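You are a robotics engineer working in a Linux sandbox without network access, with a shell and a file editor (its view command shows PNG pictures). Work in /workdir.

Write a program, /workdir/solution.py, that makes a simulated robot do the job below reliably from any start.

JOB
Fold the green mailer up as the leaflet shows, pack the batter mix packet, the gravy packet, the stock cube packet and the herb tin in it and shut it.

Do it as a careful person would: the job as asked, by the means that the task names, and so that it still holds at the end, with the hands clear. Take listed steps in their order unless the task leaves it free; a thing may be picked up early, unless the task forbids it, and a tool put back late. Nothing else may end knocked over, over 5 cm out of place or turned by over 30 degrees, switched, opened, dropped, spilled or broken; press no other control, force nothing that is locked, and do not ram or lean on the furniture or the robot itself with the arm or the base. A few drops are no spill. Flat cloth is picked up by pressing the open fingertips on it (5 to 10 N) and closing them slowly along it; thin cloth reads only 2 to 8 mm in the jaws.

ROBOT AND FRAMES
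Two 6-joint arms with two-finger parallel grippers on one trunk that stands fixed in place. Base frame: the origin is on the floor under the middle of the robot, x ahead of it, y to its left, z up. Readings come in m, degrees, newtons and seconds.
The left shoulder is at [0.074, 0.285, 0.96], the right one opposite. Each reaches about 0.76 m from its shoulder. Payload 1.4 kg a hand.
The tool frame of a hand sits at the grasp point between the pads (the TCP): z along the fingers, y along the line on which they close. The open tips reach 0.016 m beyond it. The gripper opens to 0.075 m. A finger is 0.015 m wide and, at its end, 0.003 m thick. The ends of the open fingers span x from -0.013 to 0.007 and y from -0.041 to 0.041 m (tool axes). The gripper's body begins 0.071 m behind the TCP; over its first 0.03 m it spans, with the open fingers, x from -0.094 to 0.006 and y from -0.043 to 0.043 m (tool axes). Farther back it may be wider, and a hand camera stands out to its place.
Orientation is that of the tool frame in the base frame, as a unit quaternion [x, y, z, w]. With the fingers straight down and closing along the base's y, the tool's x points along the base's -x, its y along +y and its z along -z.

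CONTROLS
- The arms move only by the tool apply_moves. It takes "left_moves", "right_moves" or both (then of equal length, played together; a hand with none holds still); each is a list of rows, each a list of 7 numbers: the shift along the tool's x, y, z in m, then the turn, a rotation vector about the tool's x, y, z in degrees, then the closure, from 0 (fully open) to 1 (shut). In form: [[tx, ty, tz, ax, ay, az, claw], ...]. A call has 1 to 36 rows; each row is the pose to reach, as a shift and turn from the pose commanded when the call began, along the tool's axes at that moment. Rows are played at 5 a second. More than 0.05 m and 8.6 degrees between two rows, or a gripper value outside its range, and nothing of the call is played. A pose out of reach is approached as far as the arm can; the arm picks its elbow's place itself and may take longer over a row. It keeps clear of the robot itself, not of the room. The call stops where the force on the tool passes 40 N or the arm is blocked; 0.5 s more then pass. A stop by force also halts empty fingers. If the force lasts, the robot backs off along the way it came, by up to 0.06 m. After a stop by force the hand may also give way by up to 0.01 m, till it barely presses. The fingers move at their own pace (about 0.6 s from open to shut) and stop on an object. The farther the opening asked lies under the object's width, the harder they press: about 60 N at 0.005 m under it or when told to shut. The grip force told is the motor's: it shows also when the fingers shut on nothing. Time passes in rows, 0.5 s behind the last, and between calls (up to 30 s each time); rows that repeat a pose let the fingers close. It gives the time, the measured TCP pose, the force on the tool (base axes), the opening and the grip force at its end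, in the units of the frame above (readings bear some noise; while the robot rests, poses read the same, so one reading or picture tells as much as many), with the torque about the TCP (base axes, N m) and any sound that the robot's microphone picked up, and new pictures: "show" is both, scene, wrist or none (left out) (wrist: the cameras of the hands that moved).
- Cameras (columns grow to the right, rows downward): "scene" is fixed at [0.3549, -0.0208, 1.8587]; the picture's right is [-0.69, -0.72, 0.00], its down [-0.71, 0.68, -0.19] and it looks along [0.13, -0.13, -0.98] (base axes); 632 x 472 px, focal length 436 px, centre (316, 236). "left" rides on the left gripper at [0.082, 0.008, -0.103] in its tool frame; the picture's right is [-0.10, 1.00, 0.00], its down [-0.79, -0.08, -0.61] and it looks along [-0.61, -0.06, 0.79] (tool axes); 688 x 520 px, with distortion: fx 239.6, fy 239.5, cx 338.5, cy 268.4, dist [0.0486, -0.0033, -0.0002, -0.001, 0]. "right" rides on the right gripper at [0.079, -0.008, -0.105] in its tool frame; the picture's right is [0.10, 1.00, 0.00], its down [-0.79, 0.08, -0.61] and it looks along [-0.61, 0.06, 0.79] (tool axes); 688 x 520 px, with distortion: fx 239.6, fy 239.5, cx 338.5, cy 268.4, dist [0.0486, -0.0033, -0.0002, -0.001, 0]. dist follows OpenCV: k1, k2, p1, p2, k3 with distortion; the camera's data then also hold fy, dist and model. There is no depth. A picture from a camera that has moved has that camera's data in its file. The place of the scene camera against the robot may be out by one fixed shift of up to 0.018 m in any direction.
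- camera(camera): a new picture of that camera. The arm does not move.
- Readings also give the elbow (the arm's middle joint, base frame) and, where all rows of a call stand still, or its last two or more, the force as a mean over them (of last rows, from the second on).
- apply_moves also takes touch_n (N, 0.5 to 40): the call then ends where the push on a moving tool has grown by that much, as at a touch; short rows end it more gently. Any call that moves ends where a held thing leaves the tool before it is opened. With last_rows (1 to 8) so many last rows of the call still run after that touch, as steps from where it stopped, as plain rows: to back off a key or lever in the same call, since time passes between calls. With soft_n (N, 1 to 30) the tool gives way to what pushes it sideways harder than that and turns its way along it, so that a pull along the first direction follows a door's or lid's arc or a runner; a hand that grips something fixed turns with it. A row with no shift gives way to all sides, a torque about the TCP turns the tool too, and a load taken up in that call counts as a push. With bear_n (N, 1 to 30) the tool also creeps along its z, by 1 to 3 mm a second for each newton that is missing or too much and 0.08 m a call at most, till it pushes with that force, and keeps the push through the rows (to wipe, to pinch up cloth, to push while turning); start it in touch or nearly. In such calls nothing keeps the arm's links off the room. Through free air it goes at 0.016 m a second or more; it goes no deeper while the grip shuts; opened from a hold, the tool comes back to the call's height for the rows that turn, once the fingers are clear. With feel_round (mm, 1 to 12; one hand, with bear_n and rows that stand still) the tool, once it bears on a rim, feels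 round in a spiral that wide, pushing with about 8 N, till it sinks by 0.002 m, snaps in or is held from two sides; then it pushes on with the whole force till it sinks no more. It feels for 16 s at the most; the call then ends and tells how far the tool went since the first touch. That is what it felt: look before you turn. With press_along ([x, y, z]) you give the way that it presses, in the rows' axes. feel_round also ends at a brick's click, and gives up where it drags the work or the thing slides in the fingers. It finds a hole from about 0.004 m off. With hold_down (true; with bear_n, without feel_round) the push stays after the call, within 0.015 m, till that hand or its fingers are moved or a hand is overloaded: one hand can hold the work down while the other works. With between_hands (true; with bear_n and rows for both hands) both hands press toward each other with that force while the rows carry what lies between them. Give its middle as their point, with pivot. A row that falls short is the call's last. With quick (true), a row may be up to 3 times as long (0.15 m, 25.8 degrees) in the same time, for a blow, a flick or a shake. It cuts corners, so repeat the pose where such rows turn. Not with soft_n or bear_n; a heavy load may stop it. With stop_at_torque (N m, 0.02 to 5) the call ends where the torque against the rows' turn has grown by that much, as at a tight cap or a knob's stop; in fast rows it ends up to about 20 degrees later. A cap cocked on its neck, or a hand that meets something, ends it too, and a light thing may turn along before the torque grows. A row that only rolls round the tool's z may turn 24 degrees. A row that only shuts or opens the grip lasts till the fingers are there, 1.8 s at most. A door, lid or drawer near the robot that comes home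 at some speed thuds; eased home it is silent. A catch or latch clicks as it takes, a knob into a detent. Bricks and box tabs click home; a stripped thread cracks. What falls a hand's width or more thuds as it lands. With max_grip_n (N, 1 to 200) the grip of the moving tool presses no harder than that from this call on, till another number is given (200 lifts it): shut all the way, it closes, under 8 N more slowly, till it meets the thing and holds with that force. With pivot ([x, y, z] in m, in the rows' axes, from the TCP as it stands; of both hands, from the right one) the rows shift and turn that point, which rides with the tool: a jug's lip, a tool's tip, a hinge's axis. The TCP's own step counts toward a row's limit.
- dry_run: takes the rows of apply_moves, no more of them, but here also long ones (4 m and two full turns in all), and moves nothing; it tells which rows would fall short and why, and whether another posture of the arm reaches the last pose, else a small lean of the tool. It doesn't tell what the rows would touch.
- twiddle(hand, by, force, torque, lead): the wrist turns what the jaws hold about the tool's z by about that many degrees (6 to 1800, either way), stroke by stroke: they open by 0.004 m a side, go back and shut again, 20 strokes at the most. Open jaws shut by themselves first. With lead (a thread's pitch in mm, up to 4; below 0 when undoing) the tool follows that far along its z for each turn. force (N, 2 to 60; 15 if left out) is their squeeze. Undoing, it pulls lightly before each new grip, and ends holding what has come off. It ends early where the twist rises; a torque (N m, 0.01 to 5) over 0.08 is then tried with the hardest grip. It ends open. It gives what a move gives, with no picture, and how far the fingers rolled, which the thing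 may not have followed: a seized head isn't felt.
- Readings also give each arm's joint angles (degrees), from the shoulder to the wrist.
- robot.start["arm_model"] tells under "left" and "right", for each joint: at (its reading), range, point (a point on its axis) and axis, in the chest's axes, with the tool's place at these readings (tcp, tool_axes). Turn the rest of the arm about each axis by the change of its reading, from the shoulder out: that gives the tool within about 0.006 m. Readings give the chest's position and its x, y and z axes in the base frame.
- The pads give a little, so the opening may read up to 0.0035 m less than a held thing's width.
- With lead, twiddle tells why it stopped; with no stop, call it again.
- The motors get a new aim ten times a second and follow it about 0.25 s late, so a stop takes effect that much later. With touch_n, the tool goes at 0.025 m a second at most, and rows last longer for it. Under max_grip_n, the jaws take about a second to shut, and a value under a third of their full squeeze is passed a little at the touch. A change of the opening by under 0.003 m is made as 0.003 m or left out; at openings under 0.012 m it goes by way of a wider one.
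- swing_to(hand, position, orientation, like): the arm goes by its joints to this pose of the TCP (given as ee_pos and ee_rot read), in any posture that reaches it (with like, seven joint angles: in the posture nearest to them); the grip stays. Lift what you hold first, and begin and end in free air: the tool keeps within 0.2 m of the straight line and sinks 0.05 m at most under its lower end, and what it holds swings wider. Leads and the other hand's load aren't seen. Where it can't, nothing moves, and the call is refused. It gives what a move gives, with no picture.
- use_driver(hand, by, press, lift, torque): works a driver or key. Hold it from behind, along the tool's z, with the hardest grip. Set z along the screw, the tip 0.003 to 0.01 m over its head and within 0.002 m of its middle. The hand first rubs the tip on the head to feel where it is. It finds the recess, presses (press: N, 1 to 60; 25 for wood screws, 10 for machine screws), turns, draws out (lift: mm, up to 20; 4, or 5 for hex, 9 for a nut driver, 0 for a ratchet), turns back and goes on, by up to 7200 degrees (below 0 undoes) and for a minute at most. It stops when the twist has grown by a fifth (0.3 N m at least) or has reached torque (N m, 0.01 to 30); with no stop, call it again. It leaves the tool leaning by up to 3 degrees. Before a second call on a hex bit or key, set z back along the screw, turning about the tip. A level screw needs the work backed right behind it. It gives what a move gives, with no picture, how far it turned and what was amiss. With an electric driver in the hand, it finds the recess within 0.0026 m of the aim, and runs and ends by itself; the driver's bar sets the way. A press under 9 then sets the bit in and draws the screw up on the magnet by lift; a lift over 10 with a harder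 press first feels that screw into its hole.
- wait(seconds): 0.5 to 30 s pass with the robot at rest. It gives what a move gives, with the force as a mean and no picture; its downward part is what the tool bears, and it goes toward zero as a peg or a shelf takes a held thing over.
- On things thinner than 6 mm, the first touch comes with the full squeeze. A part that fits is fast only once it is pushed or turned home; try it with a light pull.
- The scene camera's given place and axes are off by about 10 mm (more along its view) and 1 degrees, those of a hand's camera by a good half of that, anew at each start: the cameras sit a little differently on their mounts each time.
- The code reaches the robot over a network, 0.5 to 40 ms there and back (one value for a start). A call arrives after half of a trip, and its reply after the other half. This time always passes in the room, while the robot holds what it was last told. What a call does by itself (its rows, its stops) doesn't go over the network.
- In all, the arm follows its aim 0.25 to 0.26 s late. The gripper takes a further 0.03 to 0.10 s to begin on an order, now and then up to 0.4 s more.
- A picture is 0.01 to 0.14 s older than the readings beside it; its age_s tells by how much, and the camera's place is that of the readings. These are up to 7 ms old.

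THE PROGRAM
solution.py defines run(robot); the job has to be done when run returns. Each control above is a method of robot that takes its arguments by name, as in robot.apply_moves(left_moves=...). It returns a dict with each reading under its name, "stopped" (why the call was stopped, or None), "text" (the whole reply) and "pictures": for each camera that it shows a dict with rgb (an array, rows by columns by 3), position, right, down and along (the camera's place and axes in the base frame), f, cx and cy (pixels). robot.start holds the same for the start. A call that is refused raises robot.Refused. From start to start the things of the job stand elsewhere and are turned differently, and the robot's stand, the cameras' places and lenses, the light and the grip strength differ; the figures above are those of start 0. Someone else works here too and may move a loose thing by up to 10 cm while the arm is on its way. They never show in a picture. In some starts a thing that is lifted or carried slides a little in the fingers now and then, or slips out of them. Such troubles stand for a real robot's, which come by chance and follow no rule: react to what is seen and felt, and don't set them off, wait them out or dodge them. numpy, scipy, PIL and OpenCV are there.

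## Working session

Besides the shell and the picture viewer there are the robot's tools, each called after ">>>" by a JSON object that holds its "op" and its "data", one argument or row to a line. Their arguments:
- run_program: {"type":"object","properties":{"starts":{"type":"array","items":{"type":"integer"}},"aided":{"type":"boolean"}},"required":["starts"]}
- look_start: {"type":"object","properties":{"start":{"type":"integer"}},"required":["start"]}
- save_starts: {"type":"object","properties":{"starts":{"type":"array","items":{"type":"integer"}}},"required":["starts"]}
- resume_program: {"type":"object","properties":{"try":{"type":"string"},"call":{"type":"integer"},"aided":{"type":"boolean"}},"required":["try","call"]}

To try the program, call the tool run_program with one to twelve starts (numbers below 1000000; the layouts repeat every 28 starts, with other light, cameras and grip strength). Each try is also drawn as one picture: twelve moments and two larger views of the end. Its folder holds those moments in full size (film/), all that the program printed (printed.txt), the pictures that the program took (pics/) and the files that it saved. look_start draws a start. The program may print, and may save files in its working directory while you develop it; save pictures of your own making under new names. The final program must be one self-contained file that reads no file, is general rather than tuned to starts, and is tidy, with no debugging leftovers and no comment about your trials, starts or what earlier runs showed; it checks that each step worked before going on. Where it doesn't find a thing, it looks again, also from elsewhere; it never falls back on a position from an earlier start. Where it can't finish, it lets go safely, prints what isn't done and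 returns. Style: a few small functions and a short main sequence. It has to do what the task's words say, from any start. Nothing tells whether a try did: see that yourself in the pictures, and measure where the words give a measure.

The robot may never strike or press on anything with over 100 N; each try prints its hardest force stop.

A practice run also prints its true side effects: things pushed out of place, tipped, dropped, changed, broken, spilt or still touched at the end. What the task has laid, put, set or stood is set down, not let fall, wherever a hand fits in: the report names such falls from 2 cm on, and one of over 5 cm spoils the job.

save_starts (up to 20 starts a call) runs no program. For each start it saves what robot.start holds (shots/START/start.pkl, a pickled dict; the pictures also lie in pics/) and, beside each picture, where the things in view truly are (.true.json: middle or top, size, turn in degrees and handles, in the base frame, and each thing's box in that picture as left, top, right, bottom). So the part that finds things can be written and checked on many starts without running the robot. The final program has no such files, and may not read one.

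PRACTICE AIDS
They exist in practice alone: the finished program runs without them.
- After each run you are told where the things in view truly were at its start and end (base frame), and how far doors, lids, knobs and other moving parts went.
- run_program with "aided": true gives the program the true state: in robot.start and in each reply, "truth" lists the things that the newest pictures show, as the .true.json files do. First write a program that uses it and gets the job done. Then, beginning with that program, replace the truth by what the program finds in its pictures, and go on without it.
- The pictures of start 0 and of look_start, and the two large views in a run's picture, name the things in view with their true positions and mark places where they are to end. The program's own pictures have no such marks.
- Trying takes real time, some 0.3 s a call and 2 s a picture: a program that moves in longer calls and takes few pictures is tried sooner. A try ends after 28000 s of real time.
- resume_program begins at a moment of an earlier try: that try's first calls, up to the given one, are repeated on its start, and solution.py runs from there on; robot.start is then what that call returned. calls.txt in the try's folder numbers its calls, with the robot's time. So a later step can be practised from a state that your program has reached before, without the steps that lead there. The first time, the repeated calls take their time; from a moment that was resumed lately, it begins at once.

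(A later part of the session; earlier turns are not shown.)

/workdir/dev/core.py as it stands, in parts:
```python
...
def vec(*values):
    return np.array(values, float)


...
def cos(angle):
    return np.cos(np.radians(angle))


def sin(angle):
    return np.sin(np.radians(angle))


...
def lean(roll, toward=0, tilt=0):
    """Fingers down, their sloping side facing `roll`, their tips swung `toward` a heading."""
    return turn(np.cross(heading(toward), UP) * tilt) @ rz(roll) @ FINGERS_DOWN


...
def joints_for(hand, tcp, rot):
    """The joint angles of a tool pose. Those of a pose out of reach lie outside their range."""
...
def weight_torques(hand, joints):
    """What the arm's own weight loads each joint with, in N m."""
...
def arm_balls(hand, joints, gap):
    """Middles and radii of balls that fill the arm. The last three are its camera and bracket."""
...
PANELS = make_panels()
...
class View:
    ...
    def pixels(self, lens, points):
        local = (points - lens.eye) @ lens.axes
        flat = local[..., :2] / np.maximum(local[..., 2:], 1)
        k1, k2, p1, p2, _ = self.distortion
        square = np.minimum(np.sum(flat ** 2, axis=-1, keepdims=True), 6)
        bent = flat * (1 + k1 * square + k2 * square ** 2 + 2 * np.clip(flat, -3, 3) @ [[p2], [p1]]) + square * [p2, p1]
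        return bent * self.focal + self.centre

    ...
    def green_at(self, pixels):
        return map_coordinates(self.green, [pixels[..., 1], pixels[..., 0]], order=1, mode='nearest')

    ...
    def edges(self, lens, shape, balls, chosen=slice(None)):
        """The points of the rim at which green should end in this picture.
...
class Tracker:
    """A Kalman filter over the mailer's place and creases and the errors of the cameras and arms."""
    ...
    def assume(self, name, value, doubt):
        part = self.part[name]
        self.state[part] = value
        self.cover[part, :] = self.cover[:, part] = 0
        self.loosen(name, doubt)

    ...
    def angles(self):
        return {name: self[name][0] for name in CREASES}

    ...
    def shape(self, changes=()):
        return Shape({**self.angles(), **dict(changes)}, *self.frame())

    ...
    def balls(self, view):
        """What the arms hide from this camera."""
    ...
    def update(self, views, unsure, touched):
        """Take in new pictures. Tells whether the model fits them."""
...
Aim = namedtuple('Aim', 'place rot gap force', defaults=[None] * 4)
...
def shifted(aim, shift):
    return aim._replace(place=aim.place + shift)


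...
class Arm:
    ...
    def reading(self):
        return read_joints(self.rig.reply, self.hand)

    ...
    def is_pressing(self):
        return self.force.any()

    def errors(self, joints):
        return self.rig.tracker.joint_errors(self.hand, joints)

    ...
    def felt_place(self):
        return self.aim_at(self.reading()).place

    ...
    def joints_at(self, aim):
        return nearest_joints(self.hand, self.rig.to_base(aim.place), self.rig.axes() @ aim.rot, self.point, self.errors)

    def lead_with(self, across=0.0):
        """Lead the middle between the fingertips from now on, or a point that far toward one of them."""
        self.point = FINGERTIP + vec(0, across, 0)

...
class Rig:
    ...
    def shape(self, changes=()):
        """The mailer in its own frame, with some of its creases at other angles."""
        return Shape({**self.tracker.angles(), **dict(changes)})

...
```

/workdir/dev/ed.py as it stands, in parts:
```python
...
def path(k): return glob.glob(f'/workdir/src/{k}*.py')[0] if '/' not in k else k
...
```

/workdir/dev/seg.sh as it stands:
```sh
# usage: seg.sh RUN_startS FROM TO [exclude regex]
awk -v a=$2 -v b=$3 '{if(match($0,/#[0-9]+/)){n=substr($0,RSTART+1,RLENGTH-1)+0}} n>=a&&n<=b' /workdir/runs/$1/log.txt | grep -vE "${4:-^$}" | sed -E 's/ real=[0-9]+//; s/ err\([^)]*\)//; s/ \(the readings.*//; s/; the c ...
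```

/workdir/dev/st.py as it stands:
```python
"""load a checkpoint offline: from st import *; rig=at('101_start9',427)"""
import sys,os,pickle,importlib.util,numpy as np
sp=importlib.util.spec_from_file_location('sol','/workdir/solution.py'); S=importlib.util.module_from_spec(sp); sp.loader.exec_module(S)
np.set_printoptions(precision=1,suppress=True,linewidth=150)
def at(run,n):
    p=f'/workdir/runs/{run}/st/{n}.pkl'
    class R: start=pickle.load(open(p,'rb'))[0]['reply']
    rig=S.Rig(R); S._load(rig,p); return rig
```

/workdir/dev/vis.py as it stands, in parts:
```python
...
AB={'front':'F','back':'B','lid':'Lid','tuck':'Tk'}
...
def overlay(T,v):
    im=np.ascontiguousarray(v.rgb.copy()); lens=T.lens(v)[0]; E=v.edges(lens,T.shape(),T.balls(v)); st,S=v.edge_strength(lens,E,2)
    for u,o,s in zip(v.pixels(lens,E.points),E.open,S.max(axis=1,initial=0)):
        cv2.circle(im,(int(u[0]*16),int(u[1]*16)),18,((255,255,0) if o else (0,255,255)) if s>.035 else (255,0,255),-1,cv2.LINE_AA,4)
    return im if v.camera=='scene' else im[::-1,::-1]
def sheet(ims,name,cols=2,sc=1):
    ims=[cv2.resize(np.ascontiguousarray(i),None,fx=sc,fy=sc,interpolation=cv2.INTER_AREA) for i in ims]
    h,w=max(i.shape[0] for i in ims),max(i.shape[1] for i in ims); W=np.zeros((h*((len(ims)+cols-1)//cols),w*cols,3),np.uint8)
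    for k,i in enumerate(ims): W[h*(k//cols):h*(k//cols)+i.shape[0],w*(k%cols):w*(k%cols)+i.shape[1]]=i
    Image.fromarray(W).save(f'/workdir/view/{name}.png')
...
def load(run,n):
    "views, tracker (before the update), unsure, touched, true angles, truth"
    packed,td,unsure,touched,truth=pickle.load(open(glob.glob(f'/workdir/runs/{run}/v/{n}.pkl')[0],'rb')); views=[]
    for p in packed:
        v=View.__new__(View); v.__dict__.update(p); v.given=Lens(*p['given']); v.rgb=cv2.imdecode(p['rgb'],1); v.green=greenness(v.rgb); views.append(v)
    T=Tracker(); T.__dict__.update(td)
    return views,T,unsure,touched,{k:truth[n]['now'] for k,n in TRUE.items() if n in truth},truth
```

View /workdir/view/a.png

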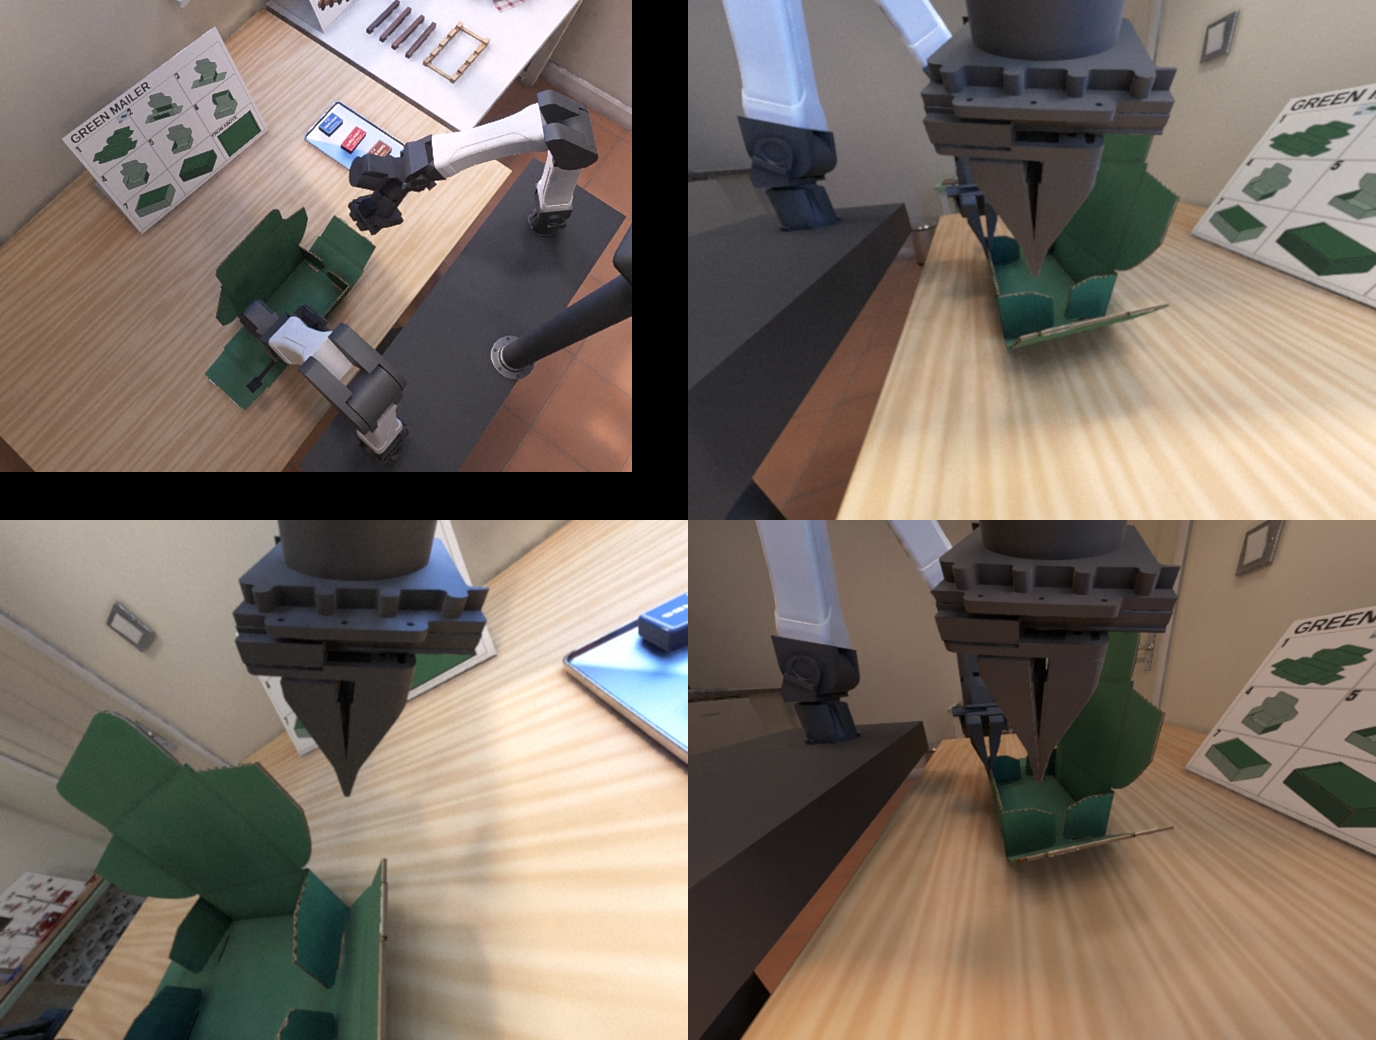

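```bash
cd /workdir; sed -n 160,170p runs/122_start72/calls.txt | cut -c1-400; bash dev/seg.sh 122_start74 125 150 'GAP'; grep -h -A3 "lift_lid l(-1[89]" runs/122_start*/log.txt | grep -E "raise_back|travel" ; grep -h "raise_back l(-[78]" runs/12*/log.txt runs/119*/log.txt
```

```text
160 253.4 s wait
161 255.9 s apply_moves
162 258.8 s apply_moves
163 258.9 s camera
164 258.9 s camera
165 261.8 s apply_moves
166 261.9 s camera
167 263.5 s apply_moves
168 264.6 s apply_moves
169 266.1 s apply_moves
170 267.2 s apply_moves
#127 lift_lid l(-108 211 2) e(0 -1 -2) F(0 -3 1) g75 LW=30 
#131 lift_lid l(-112 126 136) e(-7 1 1) F(-7 6 -1) g75 B=60 Lid=10 LW=39 IK!4
#133 lift_lid l(-191 186 47) e(-6 3 -6) F(1 -2 0) g75 B=26 Lid=0 LW=22 IK!4
#136 LOOK sl 0.86 at(383 222 -93) B~25/26
#138 LOOK l 0.79 d(-2 -1 -5)
   !#140 stopped stopped in row 3 (left hand): the force on the tool passed its limit at 40 N
#140 raise_back l(-127 176 4) e(0 0 0) F(1 -2 0) g0 IK!6
#142 withdraw<let_go l(-186 153 58) e(-4 2 -1) F(-2 3 -1) g0 IK!3
#145 withdraw<let_go r(60 -38 82) e(-2 1 -3) F(-3 2 1) g73 M+(-1 -10 -2 t0) 
#150 LOOK slr 0.84 at(372 225 -95)
== #150 raise_back 1 t=233
#143 raise_back l(-84 188 21) e(-6 3 1) F(-4 2 -1) g0 B=24 Lid=-2 LW=53 
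#199 raise_back l(-84 189 26) e(-6 4 3) F(-3 2 -2) g0 B=25 LW=53 
#132 raise_back l(-87 191 24) e(-9 6 2) F(-5 2 -2) g0 B=20 LW=57 
#128 raise_back l(-83 187 20) e(-5 2 0) F(-5 1 -1) g0 B=22 LW=59 
#171 raise_back l(-82 181 10) e(-4 -5 -6) F(-4 -1 -3) g1 B=20 Lid=-1 LW=54 IK!11
#128 raise_back l(-83 188 17) e(-5 3 1) F(-4 2 -1) g0 B=21 Lid=-1 LW=58 
#143 raise_back l(-84 188 21) e(-6 3 1) F(-4 2 -1) g0 B=24 Lid=-2 LW=53 
#199 raise_back l(-84 189 26) e(-6 4 3) F(-3 2 -2) g0 B=25 LW=53 
#132 raise_back l(-87 191 24) e(-9 6 2) F(-5 2 -2) g0 B=20 LW=57 
#128 raise_back l(-83 187 20) e(-5 2 0) F(-5 1 -1) g0 B=22 LW=59 
#171 raise_back l(-82 181 10) e(-4 -5 -6) F(-4 -1 -3) g1 B=20 Lid=-1 LW=54 IK!11
#191 raise_back l(-80 187 19) e(-2 2 -2) F(-4 2 -2) g0 B=22 Lid=-2 LW=59 
#164 raise_back l(-83 184 11) e(-5 -2 -5) F(-5 0 -3) g0 B=20 Lid=-4 LW=58 IK!8
#128 raise_back l(-83 188 17) e(-5 3 1) F(-4 2 -1) g0 B=21 Lid=-1 LW=58 
#134 raise_back l(-88 183 15) e(-10 -2 -4) F(-3 1 -2) g0 B=20 Lid=-2 LW=50 IK!3
#162 raise_back l(-87 190 24) e(-9 5 0) F(-4 2 -1) g0 B=19 LW=58 
#156 raise_back l(-85 182 19) e(-7 -3 -3) F(-4 3 -2) g0 B=22 Lid=-2 LW=52 IK!3
#185 raise_back l(-86 186 26) e(-8 1 1) F(-4 1 -2) g0 B=24 LW=58 IK!1
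```

```bash
cd /workdir/dev; python3 - <<'E'
from st import *
import vis
for run,c,n in (('122_start72',122,166),('122_start74',94,138),('122_start65',85,None),('122_start72',177,187)):
    rig=at(run,c)
    if n:
        views,T,unsure,touched,true,truth=vis.load(run,n); T.update(views,unsure,touched); rig.tracker.__dict__.update(T.__dict__)
        print('reading',views[0].joints)
    arm=rig.left; arm.lead_with()
    def a(angle,x=-78,lever=120):
        return S.Aim(S.vec(x,66.5+lever*S.cos(angle),3+lever*S.sin(angle)),S.lean(115,25,58),0)
    for aim in (S.shifted(a(10,-180),35*S.UP),a(10,-175),a(10,-130),a(10)):
        j=arm.joints_at(aim); m,r=S.arm_balls('left',j+arm.errors(j),0)
        print(run,j,arm.errors(j),np.sort(m[:,2]-r-740)[:6])
E
ls ../runs/122_start72/film ../runs/122_start72/pics | head -30 | tr '\n' ' '; cat ../runs/122_start72/printed.txt | head
```

```text
reading {'left': array([-24.07,  78.95,  35.06,  66.53,  33.18,  -0.21]), 'right': array([57.28, 52.54, 84.73, 11.71, 99.18, 11.97])}
122_start72 [-23.83  79.39  33.03  67.1   32.26  -0.59] [-0.02 -0.37  1.04 -1.1  -0.26  1.66] [54.64 56.34 57.47 59.16 60.89 62.58]
122_start72 [-23.33  81.92  35.98  60.82  32.28   0.35] [-0.02 -0.38  1.04 -1.09 -0.26  1.66] [19.64 21.34 22.47 24.16 25.89 27.58]
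122_start72 [-18.73  72.41  56.09  42.85  32.74   9.  ] [-0.   -0.4   1.03 -0.98 -0.29  1.64] [19.64 21.34 22.47 24.16 25.89 27.58]
122_start72 [-13.06  66.47  69.37  26.9   34.07  19.14] [ 0.01 -0.42  1.02 -0.84 -0.31  1.63] [19.64 21.34 22.47 24.16 25.89 27.58]
reading {'left': array([-25.49,  82.86,  27.7 ,  62.31,  32.73,   1.18]), 'right': array([ 59.  ,  60.41,  67.95,  23.43, 104.17,  19.75])}
122_start74 [-25.46  81.27  28.    64.37  31.95   0.41] [-1.78  0.38  0.48  2.28  0.58 -0.41] [52.14 53.82 55.21 56.89 59.   60.69]
122_start74 [-24.93  85.13  28.    60.74  32.1    0.43] [-1.78  0.38  0.47  2.27  0.58 -0.41] [17.41 19.09 20.49 22.17 24.3  25.98]
122_start74 [-20.4   85.29  28.    63.12  31.51   0.64] [-1.77  0.37  0.47  2.23  0.57 -0.4 ] [19.4  21.09 22.26 23.95 25.72 27.42]
122_start74 [-15.14  73.18  53.57  42.36  31.83   9.52] [-1.75  0.27  0.45  2.42  0.5  -0.38] [19.64 21.34 22.47 24.16 25.89 27.58]
122_start65 [-24.39  74.22  44.07  61.17  31.43   0.66] [ 1.23 -0.28  0.36 -2.23  0.61  2.5 ] [54.64 56.34 57.47 59.16 60.89 62.58]
122_start65 [-23.89  77.31  46.04  55.3   31.46   1.61] [ 1.23 -0.28  0.36 -2.22  0.61  2.5 ] [19.64 21.34 22.47 24.16 25.89 27.58]
122_start65 [-19.16  69.84  62.11  39.27  32.04  10.39] [ 1.23 -0.32  0.36 -2.15  0.61  2.49] [19.64 21.34 22.47 24.16 25.89 27.58]
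122_start65 [-13.37  64.77  73.75  24.17  33.57  20.55] [ 1.23 -0.36  0.36 -2.07  0.61  2.49] [19.64 21.34 22.47 24.16 25.89 27.58]
reading {'left': array([-23.13,  83.75,  26.26,  73.48,  33.15,  -3.37]), 'right': array([ 58.91,  51.56,  86.04,  11.69, 101.25,  15.47])}
122_start72 [-23.01  81.88  28.    72.03  32.4   -3.53] [ 0.04 -0.45  1.01 -1.28 -0.32  1.57] [54.69 56.38 57.55 59.25 61.03 62.72]
122_start72 [-22.5   85.83  28.    68.19  32.36  -3.34] [ 0.04 -0.45  1.01 -1.28 -0.32  1.57] [19.65 21.35 22.5  24.19 25.94 27.64]
122_start72 [-17.96  74.29  52.11  48.91  32.48   4.65] [ 0.04 -0.45  1.02 -1.15 -0.33  1.58] [19.64 21.34 22.47 24.16 25.89 27.58]
122_start72 [-12.36  67.21  67.52  31.78  33.43  14.89] [ 0.04 -0.46  1.02 -0.99 -0.34  1.58] [19.64 21.34 22.47 24.16 25.89 27.58]
../runs/122_start72/film: 00_0s.png 01_26s.png 02_68s.png 03_100s.png 04_133s.png 05_185s.png 06_274s.png 07_347s.png 08_418s.png 09_490s.png 10_551s.png 11_578s.png  ../runs/122_start72/pics: 000_left.json 000_left.png 000_right.json 000_right.png 000_scene.json 000_scene.png 004_scene.json 004_scene.png 005_left.json 005_left.png 006_right.json 006_right.png 010_scene.json 010_scene.png 011_left.json Stopped in raise_back: stopped in row 3 (left hand): the force on the tool passed its limit at 56 N (the readings are from after the stop); the commanded pose is now the measured one
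== #404 set_back right 3 t=578 real=1059
```

```bash
cd /workdir/dev; python3 - <<'E'
from st import *
import glob,os
np.set_printoptions(precision=2,suppress=True,linewidth=200)
for d in sorted(glob.glob('../runs/122_start*'))+sorted(glob.glob('../runs/119_start*')):
    run=os.path.basename(d)
    rows={'left':[],'right':[]}
    for p in glob.glob(d+'/st/*.pkl'):
        try: rig=at(run,int(os.path.basename(p)[:-4]))
        except Exception as e: continue
        for h,a in rig.arms.items():
            if not a.is_pressing() and not a.trim.any():
                asked=S.joints_for(h,a.told.place,a.told.rot)
                rows[h].append((a.reading()-asked,a.trend,S.weight_torques(h,a.joints),a.reading()-a.joints))
    for h in rows:
        E,Tr,W,E2=map(np.array,zip(*rows[h]))
        fit=np.array([np.linalg.lstsq(np.c_[np.ones(len(E)),-Tr[:,j]],E[:,j],rcond=None)[0] for j in range(6)])
        res=np.array([np.std(E[:,j]-fit[j,0]+fit[j,1]*Tr[:,j]) for j in range(6)])
        print(run[4:],h[0],len(E),'bias',fit[:,0],'fric',fit[:,1],'res',res)
print(W.mean(0))
E
```

```text
start59 l 18 bias [-0.28  0.3   0.02  2.25  0.08 -0.01] fric [0.6  1.25 0.83 2.85 1.17 0.68] res [0.08 0.13 0.21 0.23 0.11 0.2 ]
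start59 r 17 bias [ 0.02  0.12  0.24  0.05  0.14 -0.11] fric [0.21 1.27 1.07 1.09 0.86 0.67] res [0.25 0.51 0.57 0.41 0.32 0.28]
start63 l 25 bias [-0.11  0.31  0.04 -0.03  0.12  0.1 ] fric [0.54 1.32 1.01 0.76 0.98 0.86] res [0.09 0.24 0.25 0.22 0.12 0.17]
start63 r 25 bias [ 0.11 -0.    0.11 -0.01  0.15  0.04] fric [0.28 1.21 1.02 0.74 0.91 0.75] res [0.2  0.31 0.32 0.27 0.22 0.24]
start65 l 22 bias [-0.27  0.18  0.16  0.07  0.03  0.1 ] fric [0.77 1.18 0.86 0.95 1.05 0.92] res [0.16 0.17 0.32 0.29 0.11 0.32]
start65 r 23 bias [-0.04  0.07  0.09  0.19  0.16 -0.09] fric [0.32 1.29 1.1  0.88 0.94 0.82] res [0.23 0.37 0.39 0.33 0.14 0.27]
start66 l 7 bias [ 0.18  0.36 -0.06 -0.33  0.1  -0.4 ] fric [0.18 1.24 0.8  0.33 0.84 0.4 ] res [0.11 0.12 0.2  0.15 0.09 0.12]
start66 r 7 bias [-0.1   0.01  0.2   0.05  0.13  0.05] fric [0.37 1.15 0.97 0.97 0.8  0.82] res [0.08 0.18 0.19 0.17 0.22 0.11]
start68 l 8 bias [ 0.2   0.29  0.05 -0.44  0.15  0.27] fric [0.2  1.4  0.88 0.44 1.03 1.01] res [0.12 0.17 0.25 0.25 0.13 0.1 ]
start68 r 12 bias [ 0.05  0.16  0.12  0.06  0.16 -0.05] fric [0.34 1.3  1.06 1.02 0.84 0.9 ] res [0.18 0.32 0.49 0.23 0.11 0.16]
start72 l 10 bias [-5.46  0.46 -0.6  -0.02  0.21 -0.36] fric [5.89 1.2  1.09 0.02 1.03 0.51] res [0.11 0.32 0.5  0.52 0.14 0.12]
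start72 r 13 bias [-0.11  0.8  -0.33  0.59  0.22 -0.17] fric [0.22 1.25 1.09 0.37 0.83 0.89] res [0.14 0.58 0.4  0.69 0.09 0.27]
start74 l 8 bias [ 0.29 -0.25  0.74 -0.76  0.72  0.71] fric [0.29 1.23 0.59 0.76 0.61 1.08] res [0.24 0.45 0.51 0.74 0.37 0.33]
start74 r 12 bias [-0.04  0.63 -0.52  0.89  0.23 -0.33] fric [0.43 1.28 1.06 0.36 0.85 0.76] res [0.14 0.34 0.35 0.39 0.16 0.21]
start76 l 21 bias [-0.16  0.41 -0.1   0.45  0.12 -0.03] fric [0.46 1.49 1.05 1.27 1.   0.69] res [0.16 0.31 0.28 0.18 0.2  0.16]
start76 r 22 bias [ 0.01 -0.08  0.31  0.06  0.04 -0.02] fric [0.16 1.25 0.93 0.79 0.92 0.89] res [0.16 0.3  0.35 0.21 0.15 0.21]
start12 l 9 bias [ 0.19  0.18 -0.   -0.42  0.15 -0.01] fric [0.19 1.38 1.16 0.42 0.98 0.75] res [0.18 0.17 0.19 0.23 0.1  0.21]
start12 r 13 bias [ 0.01 -0.01  0.45 -0.14  0.12  0.01] fric [0.26 1.33 1.08 0.8  0.72 0.91] res [0.17 0.41 0.43 0.25 0.14 0.29]
start13 l 18 bias [-0.04  0.22  0.23  0.37  0.08  0.24] fric [0.38 1.32 0.91 1.07 1.06 0.96] res [0.13 0.17 0.23 0.16 0.09 0.34]
start13 r 18 bias [-0.03 -0.17  0.34  0.07  0.09 -0.1 ] fric [0.3  1.37 1.31 1.08 0.85 0.7 ] res [0.2  0.35 0.48 0.3  0.15 0.25]
start3 l 18 bias [-0.02  0.41  0.23 -0.37  0.2  -0.09] fric [0.34 1.38 0.96 0.45 1.03 0.63] res [0.14 0.38 0.21 0.23 0.1  0.21]
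start3 r 16 bias [-0.09  0.59 -0.66  0.97  0.01 -0.25] fric [0.27 1.14 1.07 1.24 0.86 0.64] res [0.23 0.74 0.87 0.81 0.26 0.37]
start7 l 16 bias [-0.13  0.07  0.1   0.81  0.2   0.07] fric [0.54 1.16 0.81 1.44 0.87 0.8 ] res [0.09 0.14 0.15 0.22 0.1  0.22]
start7 r 16 bias [0.02 0.1  0.04 0.03 0.22 0.07] fric [0.33 1.14 0.96 0.63 0.91 0.71] res [0.18 0.3  0.29 0.23 0.18 0.2 ]
[ 0.    7.21  5.    0.45  0.14 -0.  ]
```

```bash
cd /workdir/dev; python3 - <<'E'
from st import *
import glob,os
np.set_printoptions(precision=1,suppress=True,linewidth=200)
for run in ('122_start72','122_start74','122_start63','122_start76'):
    print(run)
    t=[]
    for n in sorted(int(os.path.basename(p)[:-4]) for p in glob.glob(f'../runs/{run}/st/*.pkl')):
        rig=at(run,n); s=f'{n}:'
        for h,a in rig.arms.items():
            if not a.is_pressing(): s+=h[0]+str(np.round(a.felt_place()-a.aim().place).astype(int)).replace('  ',' ')
        t.append(s)
    print(' '.join(t))
E
```

```text
122_start72
15:l[ 2 -1 -3]r[ 3 1 -5] 44:l[ 2 -4 -3]r[-1 1 3] 65:l[ 1 -2 -3] 102:l[ 0 -2 -4]r[-2 2 1] 122:l[ 0 -3 -3]r[ 3 0 -4] 177:l[0 1 4]r[ 3 2 -2] 235:l[1 1 1]r[ 1 1 -4] 255:l[-1 -3 -2]r[ 4 -3 -9] 299:l[ 0 -3 -1]r[ 2 2 -4] 343:l[-1 -2 -2]r[ 4 2 -4] 370:r[ 4 -5 -9] 381:r[ 2 -2 -4] 392:r[ 0 -3 -4] 404:r[ 0 -1 -5]
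122_start74
15:l[ 0 -3 -2]r[ 2 -4 -5] 36:l[-1 0 -2]r[0 0 1] 57:l[ 0 -2 -3] 94:l[ 0 -2 -2]r[0 3 1] 150:l[ 1 1 -2]r[ 2 2 -2] 208:l[ 1 -1 -4]r[ 1 2 -2] 252:l[ 0 -1 -4]r[ 0 0 -1] 299:l[ 1 -1 -4]r[1 1 0] 326:r[ 4 -3 -5] 347:r[ 5 -3 -5] 358:r[ 0 0 -2] 369:r[ 0 0 -2] 380:r[ 1 0 -4]
122_start63
15:l[ 2 -1 -4]r[ 4 0 -4] 45:l[ 1 -1 -2]r[-1 1 2] 70:l[ 0 -2 -3]r[0 1 2] 91:l[-1 0 -1]r[0 3 2] 136:l[ 0 -2 -2]r[-1 1 1] 152:l[-1 -1 -1]r[ 1 -1 1] 243:l[2 1 0]r[-2 1 1] 288:l[ 1 -2 -4]r[-2 2 2] 335:l[ 1 -2 -3]r[1 2 1] 362:r[ 1 -2 -4] 414:l[ 1 -2 -3]r[ 1 -1 1] 431:l[ 2 -2 -4] 493:l[-1 -2 -3]r[0 4 1] 501:l[-1 -2 -3]r[-1 -3 -3] 503:l[-1 -2 -3]r[-1 -3 -3] 566:l[ 0 -3 -3]r[-1 -5 -4] 606:l[-1 -3 -4]r[-1 -4 -3] 608:l[-1 -3 -4]r[-1 -2 -3] 651:l[ 0 -2 -3]r[ 0 -4 -3] 689:l[-1 1 -4]r[ 1 -5 -5] 709:l[-1 1 -4]r[-2 2 -1] 773:l[ 0 -3 -3]r[2 3 2] 797:l[ 0 -3 -3]r[ 1 -4 -4] 829:l[ 1 -2 -3]r[-1 1 -1] 860:l[ 0 -3 -3]r[2 4 1] 929:l[-1 -4 -3]r[ 1 0 -2]
122_start76
15:l[-1 -2 -3]r[ 2 -2 -5] 36:l[-3 0 -3]r[1 1 2] 81:l[ 0 -2 -3]r[-1 0 -1] 172:l[0 2 0]r[-2 0 0] 192:l[ 0 -1 -2]r[ 6 -6 -1] 236:l[-1 -3 -3]r[0 1 3] 283:l[ 0 -2 -2]r[2 3 0] 310:r[ 2 -3 -3] 355:r[ 1 1 -1] 376:l[-1 -2 -2]r[ 1 0 -1] 393:l[-1 -2 -3] 461:l[-1 -3 -2]r[2 3 1] 472:l[-1 -3 -2]r[ 2 -2 -2] 474:l[-1 -3 -2]r[ 2 -2 -2] 542:l[-2 -3 -2]r[ 0 -5 -4] 581:l[-2 1 -4]r[ 0 -6 -4] 623:l[-2 -2 -2]r[ 0 -5 -4] 648:l[-1 -3 -3]r[ 0 -5 -3] 692:l[ 0 2 -3]r[1 2 1] 718:l[ 1 -2 -2]r[ 0 -4 -2] 750:l[2 0 0]r[ 0 1 -2] 781:l[ 2 -1 -2]r[1 2 0] 849:l[-2 -4 -4]r[ 1 0 -1]
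```

```bash
cd /workdir; bash dev/seg.sh 122_start68 325 420 'GAP|press_on|touch_down|travel'; echo; bash dev/seg.sh 122_start74 208 380 'GAP|press_on|touch_down|travel|grip'; grep -h "set_back r" runs/122_start{59,63,76}/log.txt runs/119*/log.txt
```

```text
#327 crease_side r(134 -7 109) e(1 3 2) F(3 -2 2) g30 RO=81 
#328 crease_side r(250 -29 127) e(0 1 -3) F(0 -1 0) g0 RO=40 RT=1 RI=1 
#331 LOOK sr 0.70 at(386 255 -88) RO~43/40
== #331 set_back right 0 t=484
#333 LOOK r 0.89 d(-1 0 2)
#334 set_back r(134 121 98) e(4 -2 -3) F(0 0 0) g0 IK!2
#339 set_back r(136 83 107) e(6 2 -5) F(4 2 -1) g0 M+(-1 2 1 t2) F=92 
#340 set_back r(201 101 133) e(1 8 1) F(-1 2 0) g0 F=90 B=80 
#343 LOOK sr 0.72 at(387 254 -86) B~80/80
== #343 set_back right 1 t=498
#345 LOOK r 0.92 d(0 1 1)
#346 set_back r(130 104 106) e(0 -3 -2) F(2 -4 0) g0 
#350 set_back r(136 78 106) e(6 1 -7) F(2 2 -2) g0 F=92 
#351 set_back r(202 100 130) e(1 7 -2) F(-1 4 1) g0 F=90 
#354 LOOK sr 0.73 at(389 255 -86) B~80/79
== #354 set_back right 2 t=511
#356 LOOK r 0.92 d(0 0 2)
#357 set_back r(130 107 104) e(0 -1 -4) F(2 -3 0) g0 IK!1
#361 set_back r(135 75 107) e(5 1 -6) F(3 2 -1) g0 M+(-1 1 0 t3) F=92 
#362 set_back r(201 95 131) e(1 2 -1) F(-1 4 1) g0 F=89 B=78 
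#365 LOOK sr 0.76 at(389 255 -86) B~78/78
== #365 set_back right 3 t=525

#208 LOOK slr 0.86 at(365 223 -94) B~89/154 LBe~-22/-22 RBe~-24/-22
== #208 STEP fold the ears in t=305
== #208 fold_flaps right 0 t=305
#210 LOOK l 0.87 d(-1 -1 -1)
#216 LOOK r 0.91 d(-1 -1 2)
#218 fold_flap r(147 121 21) e(4 -3 -3) F(1 -3 1) g0 
#226 fold_flap r(72 42 22) e(3 0 -2) F(3 -1 2) g0 B=79 RBe=142 
#228 fold_flap r(126 25 11) e(13 2 -13) F(-1 2 -1) g0 RBe=81 
#229 fold_flap r(142 7 91) e(-1 2 -1) F(-2 1 -1) g0 
#231 LOOK r 0.88 d(4 1 -1)
#233 fold_flap r(148 -126 22) e(4 -1 -2) F(2 0 0) g0 
#241 fold_flap r(70 -40 27) e(1 3 0) F(4 -1 0) g0 M+(0 3 0 t0) LFe=-19 RFe=153 
#243 fold_flap r(121 -29 20) e(7 -4 -8) F(-2 2 -1) g0 RFe=89 
#244 fold_flap r(142 -25 94) e(1 -1 -6) F(-1 0 0) g0 
#252 LOOK slr 0.77 at(369 223 -93) RFe~91/88 RBe~84/81
== #252 fold_flaps left 0 t=367
#254 LOOK r 0.84 d(3 1 -1)
#260 LOOK l 0.93 d(-3 -6 0)
#262 fold_flap l(-145 125 20) e(-2 -2 -4) F(-1 2 -1) g0 
#273 fold_flap l(-70 48 30) e(-1 2 3) F(-1 -1 2) g0 LBe=157 
#275 fold_flap l(-121 34 26) e(-8 6 -5) F(1 -1 0) g0 LBe=91 
#276 fold_flap l(-137 2 93) e(-3 1 -7) F(0 0 -1) g0 
#278 LOOK l 0.87 d(-1 7 0)
#280 fold_flap l(-147 -123 23) e(-1 -3 -1) F(0 -1 2) g0 
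#288 fold_flap l(-68 -38 26) e(1 4 0) F(-1 2 0) g0 LFe=156 
#290 fold_flap l(-115 -23 23) e(-2 1 -4) F(0 -2 1) g0 LFe=91 
#291 fold_flap l(-125 -22 99) e(-1 2 -7) F(1 0 -1) g0 
#294 withdraw<fold_flaps r(70 -64 117) e(-3 4 1) F(-1 -1 0) g30 RFe=77 
#299 LOOK slr 0.80 at(370 220 -93) LFe~89/90 LBe~90/91 RFe~86/77
== #299 STEP fold the side walls t=424
== #299 fold_side right 0 t=424
== #299 crease_side right 0 t=424
#301 LOOK l 0.91 d(-2 0 -1)
#307 LOOK r 0.93 d(2 0 2)
#309 crease_side r(264 -35 9) e(2 0 -2) F(1 -1 2) g0 
#312 tip_up l(-43 -52 83) e(-1 -2 -1) F(-1 -1 0) g2 M+(-1 3 1 t20) 
#314 crease_side r(223 -37 7) e(1 -2 -1) F(2 -1 2) g0 M+(0 -1 0 t20) 
#315 crease_side r(225 -40 23) e(5 -5 -2) F(1 0 -2) g0 l(-43 -76 37) e(-2 -5 -4) F(2 0 14) g2 M+(2 -7 1 t0) RO=10 RT=7 RI=7 
#322 crease_side r(132 -8 108) e(-2 2 0) F(1 -1 -1) g30 RFe=79 RO=4 RT=25 RI=-1 
#323 crease_side r(253 -28 127) e(3 2 -3) F(-1 0 -1) g0 
#326 LOOK sr 0.73 at(366 221 -92) RO~13/4
== #326 crease_side right 1 t=465
#328 LOOK r 0.86 d(-1 -2 1)
#330 crease_side r(264 -35 10) e(2 0 0) F(1 -1 1) g0 
#333 tip_up l(-47 -42 85) e(-2 -3 -1) F(0 -2 0) g2 M+(-4 7 -1 t21) 
#335 crease_side r(218 -37 8) e(0 -2 0) F(1 -1 1) g0 M+(0 0 0 t21) 
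#336 crease_side r(220 -37 26) e(1 -2 1) F(0 1 -2) g0 l(-47 -69 37) e(-2 -5 -4) F(1 0 14) g2 M+(5 -8 0 t0) 
#343 crease_side r(130 -6 110) e(-3 4 3) F(2 0 1) g31 RT=28 
#344 crease_side r(252 -27 127) e(2 3 -3) F(0 -1 -1) g0 
#347 LOOK sr 0.70 at(365 220 -93) RO~14/5
== #347 set_back right 0 t=493
#349 LOOK r 0.88 d(0 0 2)
#350 set_back r(136 107 95) e(6 -7 -10) F(3 -2 0) g0 
#354 set_back r(136 81 106) e(6 -1 -7) F(0 2 -2) g0 F=92 
#355 set_back r(203 99 127) e(3 5 -5) F(-1 2 1) g0 F=89 B=82 
#358 LOOK sr 0.73 at(366 220 -92) B~81/82
== #358 set_back right 1 t=506
#360 LOOK r 0.91 d(0 0 2)
#361 set_back r(135 100 99) e(6 -6 -10) F(2 -3 0) g0 
#365 set_back r(136 77 107) e(6 -1 -6) F(2 2 -2) g0 M+(-1 1 0 t3) F=92 
#366 set_back r(202 98 128) e(2 5 -4) F(-1 1 0) g0 F=89 
#369 LOOK sr 0.75 at(366 220 -92) B~82/83
== #369 set_back right 2 t=519
#371 LOOK r 0.93 d(0 0 1)
#372 set_back r(136 96 99) e(6 -6 -10) F(1 -2 -1) g0 
#376 set_back r(136 74 106) e(6 0 -7) F(2 3 -2) g0 F=92 
#377 set_back r(202 98 127) e(2 5 -4) F(-1 1 0) g0 F=89 
#380 LOOK sr 0.72 at(366 220 -92) B~82/83
== #380 set_back right 3 t=532
== #306 set_back right 0 t=441 real=778
#309 set_back r(133 111 102) e(3 -2 -3) F(2 -3 0) g0 
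#313 set_back r(131 84 111) e(1 1 -1) F(1 2 -1) g0 RW=2 
#314 set_back r(202 101 127) e(2 7 -4) F(-1 3 1) g0 B=89 
== #362 set_back right 0 t=516 real=885
#365 set_back r(132 114 98) e(2 -3 -5) F(2 -3 0) g0 
#369 set_back r(129 84 113) e(-1 1 0) F(-1 2 0) g0 RBe=85 
#370 set_back r(202 100 130) e(2 6 -1) F(-1 3 0) g0 B=89 
== #310 set_back right 0 t=445 real=781
#313 set_back r(132 112 101) e(2 -3 -3) F(1 -4 0) g0 
#317 set_back r(130 84 113) e(0 2 0) F(-1 3 -1) g0 RW=2 
#318 set_back r(202 98 130) e(2 4 -1) F(-1 3 -1) g0 B=88 
== #370 set_back right 0 t=526 real=858
#373 set_back r(136 163 57) e(6 0 -5) F(3 -3 1) g0 
#381 set_back r(132 82 108) e(2 -1 -4) F(2 1 -1) g0 M+(-3 3 2 t3) F=92 RW=2 
#382 set_back r(201 97 128) e(1 3 -4) F(0 2 0) g0 F=89 B=63 
== #385 set_back right 1 t=543 real=906
#388 set_back r(135 138 87) e(5 0 -4) F(3 -3 0) g0 
#394 set_back r(134 79 107) e(4 1 -6) F(3 2 -3) g0 M+(0 1 0 t4) F=92 
#395 set_back r(200 99 131) e(0 6 -1) F(-1 3 0) g0 F=89 
== #398 set_back right 2 t=558 real=951
#401 set_back r(135 136 85) e(5 -1 -6) F(3 -4 0) g0 
#407 set_back r(134 75 109) e(4 2 -4) F(2 3 -2) g0 M+(-1 1 1 t4) F=92 
#408 set_back r(201 97 131) e(1 3 0) F(-2 2 0) g0 F=88 
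== #411 set_back right 3 t=573 real=994
== #377 set_back right 0 t=526 real=878
#380 set_back r(135 109 100) e(5 -4 -5) F(2 -3 0) g0 
#384 set_back r(131 85 113) e(1 3 0) F(0 2 -1) g0 RW=3 RO=35 
#385 set_back r(200 100 132) e(0 6 1) F(-1 3 0) g0 B=87 
== #344 set_back right 0 t=503 real=835
#347 set_back r(135 112 100) e(4 -5 -3) F(1 -3 -1) g0 
#351 set_back r(130 85 112) e(-1 3 0) F(-1 1 -1) g0 RW=3 RO=35 
#352 set_back r(203 98 132) e(3 4 1) F(-1 3 0) g0 B=88 
== #373 set_back right 0 t=516 real=846
#376 set_back r(133 113 99) e(3 -4 -5) F(2 -3 1) g0 
#380 set_back r(130 83 112) e(0 2 0) F(0 3 -1) g0 RW=3 RO=34 
#381 set_back r(204 99 130) e(4 5 -1) F(0 2 1) g0 B=88 
```

```bash
cd /workdir; for d in runs/119_start* runs/122_start*; do echo -n "${d:5} "; grep -E "fold_flap [lr]\(-?[5-9][0-9] " $d/log.txt | grep -E "[BF]e=" | sed -E 's/^#[0-9]+ fold_flap //; s/ F\([^)]*\) g.//; s/ M\+\([^)]*\)//; s/ e\([^)]*\)//' | tr '\n' '|' | cut -c1-230; grep -E "LOOK slr.*[BF]e~[0-9]" $d/log.txt | grep -oE "[LR][BF]e~[0-9]+/[0-9]+" | tr '\n' ' '; echo; done
```

```text
119_start12 r(70 -39 27) LFe=-21 RFe=152 |r(72 45 25) B=76 RBe=148 |r(69 -43 27) RFe=156 |l(-68 -39 28) LFe=154 |l(-72 72 40) Lid=-0 LBe=153 |
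RFe~73/70 RBe~88/85 RFe~98/92 LFe~89/89 RFe~100/91 LBe~88/88 RFe~100/83 
119_start13 r(69 -40 28) RFe=153 |r(72 44 22) B=77 RBe=142 |r(63 -39 27) RFe=154 |l(-67 -41 28) LFe=157 |l(-70 49 31) LBe=153 |
RFe~76/72 RBe~85/81 RFe~104/91 LFe~89/90 LBe~87/87 RBe~82/90 RFe~82/90 RFe~82/90 
119_start3 r(67 -37 28) RFe=154 |r(73 43 22) B=77 RBe=142 |r(66 -42 28) RFe=155 |l(-68 -39 29) LFe=156 |l(-72 51 34) B=74 Lid=0 LBe=155 |
RFe~75/71 RBe~83/81 RFe~92/92 LFe~89/90 LBe~88/89 RBe~82/90 RBe~82/90 RFe~80/90 RFe~79/90 LFe~82/90 RFe~78/90 LFe~82/90 RFe~78/90 LFe~82/90 RFe~77/90 
119_start7 r(66 -39 29) B=86 RFe=153 |r(74 44 23) B=76 RBe=144 |r(64 -39 28) RFe=152 |l(-68 -39 28) LFe=155 |l(-70 46 29) LBe=151 |
RFe~73/70 RBe~85/82 RFe~92/90 LFe~88/89 LBe~87/87 RBe~81/90 RBe~82/90 RFe~82/90 RFe~81/90 RFe~82/90 
122_start59 r(68 45 27) B=77 RBe=147 |r(69 -40 28) RFe=157 |l(-70 46 27) LBe=154 |l(-66 -37 28) LFe=154 |
RFe~89/89 RBe~86/84 LFe~87/89 LBe~88/88 
122_start63 r(69 44 24) B=78 RBe=146 |r(68 -40 27) RFe=154 |l(-70 52 31) B=75 LBe=159 |l(-68 -36 29) LFe=155 |
RFe~91/89 RBe~86/83 LFe~90/90 LBe~91/91 
122_start65 r(69 46 27) B=74 RBe=150 |r(69 -40 28) RFe=155 |l(-71 50 31) Lid=1 LBe=154 |l(-67 -38 29) LFe=154 |
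RFe~92/89 RBe~88/86 LFe~88/89 LBe~89/89 
122_start66 r(70 41 24) B=81 RBe=144 |r(68 -41 27) RFe=158 |r(70 -44 25) RFe=158 |r(68 -46 26) RFe=160 |
RBe~85/83 
122_start68 r(71 43 22) B=77 RBe=149 |r(69 -39 28) LFe=-20 RFe=156 |l(-73 54 37) B=71 Lid=1 LBe=155 |l(-67 -38 27) LFe=154 |
RFe~89/90 RBe~87/85 LFe~88/89 LBe~89/89 
122_start72 r(73 43 20) B=75 RBe=145 |r(68 -42 27) RFe=157 |l(-71 53 34) B=73 LBe=157 |l(-67 -37 27) LFe=156 |
RFe~94/91 RBe~86/83 LFe~88/90 LBe~90/90 RFe~88/79 
122_start74 r(72 42 22) B=79 RBe=142 |r(70 -40 27) LFe=-19 RFe=153 |l(-70 48 30) LBe=157 |l(-68 -38 26) LFe=156 |
RFe~91/88 RBe~84/81 LFe~89/90 LBe~90/91 RFe~86/77 
122_start76 r(72 43 23) B=78 RBe=145 |r(67 -40 28) RFe=155 |l(-70 49 31) LBe=154 |l(-68 -37 28) LFe=153 |
RFe~94/90 RBe~86/83 LFe~87/88 LBe~87/88 
```

```bash
cd /workdir/dev; bash seg.sh 122_start66 160 252 'GAP|press_on|touch_down|travel|grip|fold_flap '; python3 - <<'E'
from vis import *
views,T,unsure,touched,true,truth=load('122_start66',222)
print(unsure,{AB[k]:round(v) for k,v in true.items()},{AB[k]:round(v) for k,v in T.angles().items()})
import copy
A=copy.deepcopy(T)
ag=Tracker.agreement
def spy(s,views,crease,folds):
    r=ag(s,views,crease,folds)
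    print(crease,round(s[crease][0]),'now',round(r[0]),[(f.get(crease),int(x)) for f,x in list(zip(folds,r))[1::2]])
    for v in views:
        q=ag(s,[v],crease,folds); print('   ',v.camera,[int(x) for x in q[1::2]])
    return r
Tracker.agreement=spy
T.update(views,unsure,touched)
print({AB[k]:round(v) for k,v in T.angles().items()})
sheet([overlay(T,v) for v in views],'a',3,0.9)
E
```

```text
#163 raise_back l(-45 17 37) e(-10 -2 8) F(-11 -1 23) g0 B=150 Lid=2 LBe=-31 RBe=-31 
#165 raise_back l(-190 102 134) e(0 -2 -4) F(0 0 -1) g0 LW=22 
#172 LOOK slr 0.82 at(368 206 -88) B~92/158 Lid~0/-8 LBe~-31/-31 RBe~-32/-31
== #172 STEP fold the ears in t=255
== #172 fold_flaps right 0 t=255
#174 LOOK l 0.86 d(-2 0 -1)
#180 LOOK r 0.92 d(-1 -2 1)
#201 LOOK r 0.90 d(7 2 0)
#222 LOOK slr 0.91 at(373 206 -87) RFe~-1/92 RBe~85/83
== #222 fold_flaps right 1 t=323
#224 LOOK l 0.93 d(-1 0 -1)
#230 LOOK r 0.86 d(6 2 0)
#251 LOOK slr 0.84 at(375 206 -88) RFe~-3/94
== #251 fold_flaps right 2 t=364
['right back ear', 'right front ear'] {'F': 89, 'B': 81, 'Lid': 0, 'Tk': 0, 'LFe': -28, 'LBe': -31, 'LW': 22, 'LO': 0, 'LT': 0, 'LI': 0, 'RFe': 92, 'RBe': 83, 'RW': 0, 'RO': 0, 'RT': 0, 'RI': 0} {'F': 88, 'B': 81, 'Lid': 0, 'Tk': 0, 'LFe': -27, 'LBe': -32, 'LW': 23, 'LO': 0, 'LT': 0, 'LI': 0, 'RFe': 90, 'RBe': 86, 'RW': 0, 'RO': 0, 'RT': 0, 'RI': 0}
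right back ear 85 now 1007 [(-50, 994), (-42, 994), (-34, 994), (-26, 994), (-18, 991), (-10, 991), (-2, 992), (6, 995), (14, 997), (22, 999), (30, 1001), (38, 1002), (46, 1002), (54, 1001), (62, 1002), (70, 1003), (78, 1005), (86, 1007), (94, 1006), (102, 1005), (110, 1003), (118, 1001)]
    scene [184, 184, 184, 184, 182, 181, 181, 183, 184, 184, 184, 184, 184, 184, 184, 184, 184, 184, 184, 184, 184, 184]
    left [545, 545, 545, 545, 543, 542, 543, 543, 544, 545, 545, 546, 547, 548, 549, 551, 551, 551, 551, 549, 545, 544]
    right [264, 264, 264, 265, 265, 267, 267, 268, 268, 269, 271, 271, 270, 268, 267, 267, 269, 271, 271, 271, 273, 273]
right front ear 88 now 1002 [(-50, 986), (-42, 987), (-34, 991), (-26, 995), (-18, 998), (-10, 1003), (-2, 1006), (6, 1001), (14, 999), (22, 999), (30, 1000), (38, 1000), (46, 1000), (54, 1002), (62, 1002), (70, 1002), (78, 1002), (86, 1002), (94, 1003), (102, 1003), (110, 1002), (118, 1002)]
    scene [183, 183, 183, 183, 183, 184, 184, 184, 184, 184, 184, 184, 184, 184, 184, 184, 184, 184, 184, 184, 184, 184]
    left [548, 548, 548, 548, 548, 548, 548, 548, 548, 548, 548, 548, 548, 548, 548, 548, 548, 548, 548, 548, 547, 547]
    right [254, 256, 260, 263, 266, 271, 273, 268, 267, 266, 267, 267, 267, 269, 269, 269, 269, 269, 270, 270, 270, 271]
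{'F': 88, 'B': 81, 'Lid': 0, 'Tk': 0, 'LFe': -27, 'LBe': -33, 'LW': 22, 'LO': -1, 'LT': 0, 'LI': 0, 'RFe': -1, 'RBe': 85, 'RW': 0, 'RO': 0, 'RT': 1, 'RI': 0}
```

View /workdir/view/a.png

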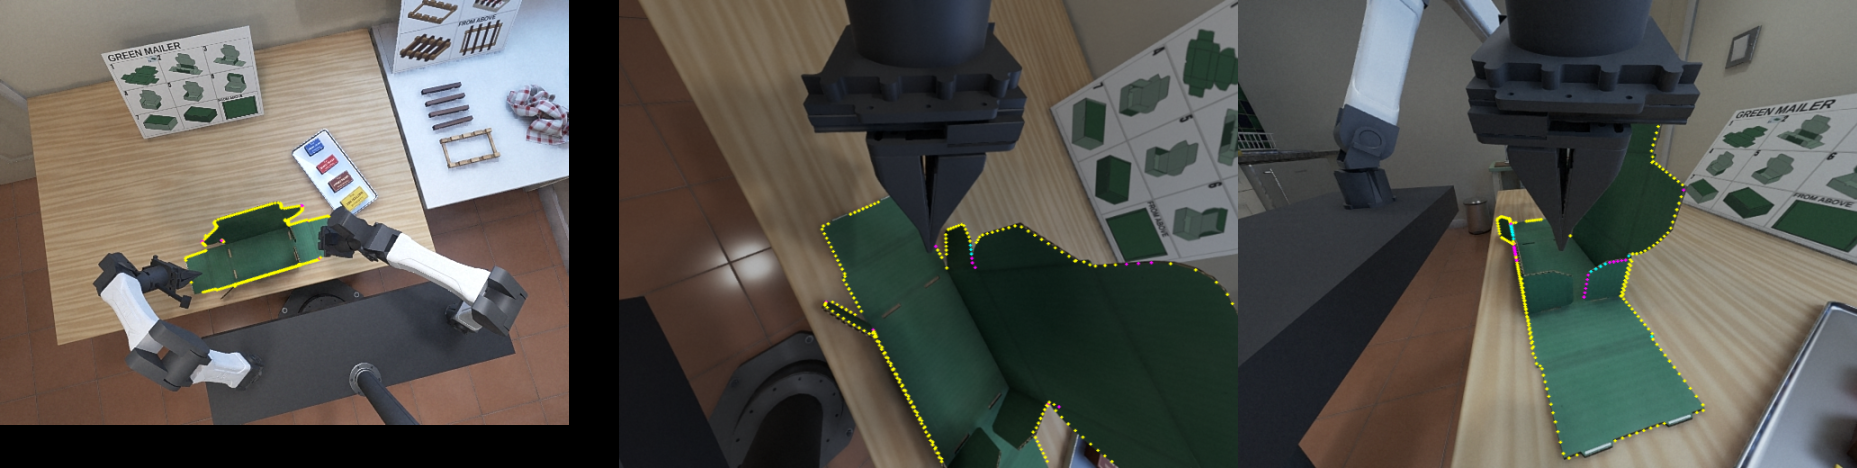

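```bash
cd /workdir/dev; cat relook.py; python3 - <<'E'
from vis import *
for run,n in (('122_start66',222),('122_start74',299),('122_start59',279)):
    views,T,unsure,touched,true,truth=load(run,n)
    for k in ('right front ear','right back ear'): T.assume(k,true[k],1)
    T.update(views,[],touched)
    for v in views:
        lens=T.lens(v)[0]; E=v.edges(lens,T.shape(),T.balls(v))
        for name in ('right front ear','right back ear'):
            m=(~E.open)&(E.panel==list(PANELS).index(name))
            if not m.any(): continue
            s=v.pixels(lens,E.points[m]); d=v.pixels(lens,E.points[m]+E.across[m])-s
            g=v.green_at(s[:,None]+np.arange(-6,9)[:,None]*d[:,None])
            print(run,v.camera,name,m.sum(),np.round(100*g.mean(0)).astype(int),'min',np.round(100*np.percentile(g.min(1),[10,50,90])))
E
```

```text
"re-run saved full looks: relook.py RUNGLOB"
from vis import *
for d in sorted(glob.glob('/workdir/runs/'+sys.argv[1])):
    for n in sorted(int(os.path.basename(p)[:-4]) for p in glob.glob(d+'/v/*.pkl')):
        views,T,unsure,touched,A,truth=load(os.path.basename(d),n)
        if not unsure or (len(sys.argv)>2 and not re.search(sys.argv[2],' '.join(unsure))): continue
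        t=time.time(); T.update(views,unsure,touched)
        print(d[-11:],n,' '.join(f"{AB[k]}~{T[k][0]:.0f}/{A.get(k,999):.0f}"+('!!' if abs(T[k][0]-A.get(k,999))>8 else '') for k in unsure),f'{time.time()-t:.1f}s')
122_start66 right right front ear 10 [13 13 13 13 13 13 13 12 11 12 13 14 14 14 14] min [ 8. 11. 12.]
122_start66 right right back ear 15 [13 13 13 13 13 13 12 11 10 14 16 16 16 16 16] min [ 4. 11. 13.]
122_start74 scene right front ear 10 [ 7  9 11 11 11  8  4  3  7 11 12 13 13 13 13] min [-3.  0.  4.]
122_start74 scene right back ear 11 [ 7 12 14 15 15 13  9  5  6 10 13 13 13 13 13] min [-1.  3. 10.]
122_start74 right right front ear 10 [10 10 10 10 10 10 10 10 10 13 14 15 15 15 15] min [ 8.  8. 10.]
122_start74 right right back ear 15 [ 8  8  8  8  8  9  9  9 11 15 17 18 18 18 18] min [3. 7. 8.]
122_start59 right right front ear 10 [15 15 15 15 15 14  9  5  4  8 12 13 14 14 14] min [2. 4. 6.]
122_start59 right right back ear 15 [15 15 15 15 15 14 10  5  4  7 10 13 14 14 14] min [-1.  3.  9.]
```

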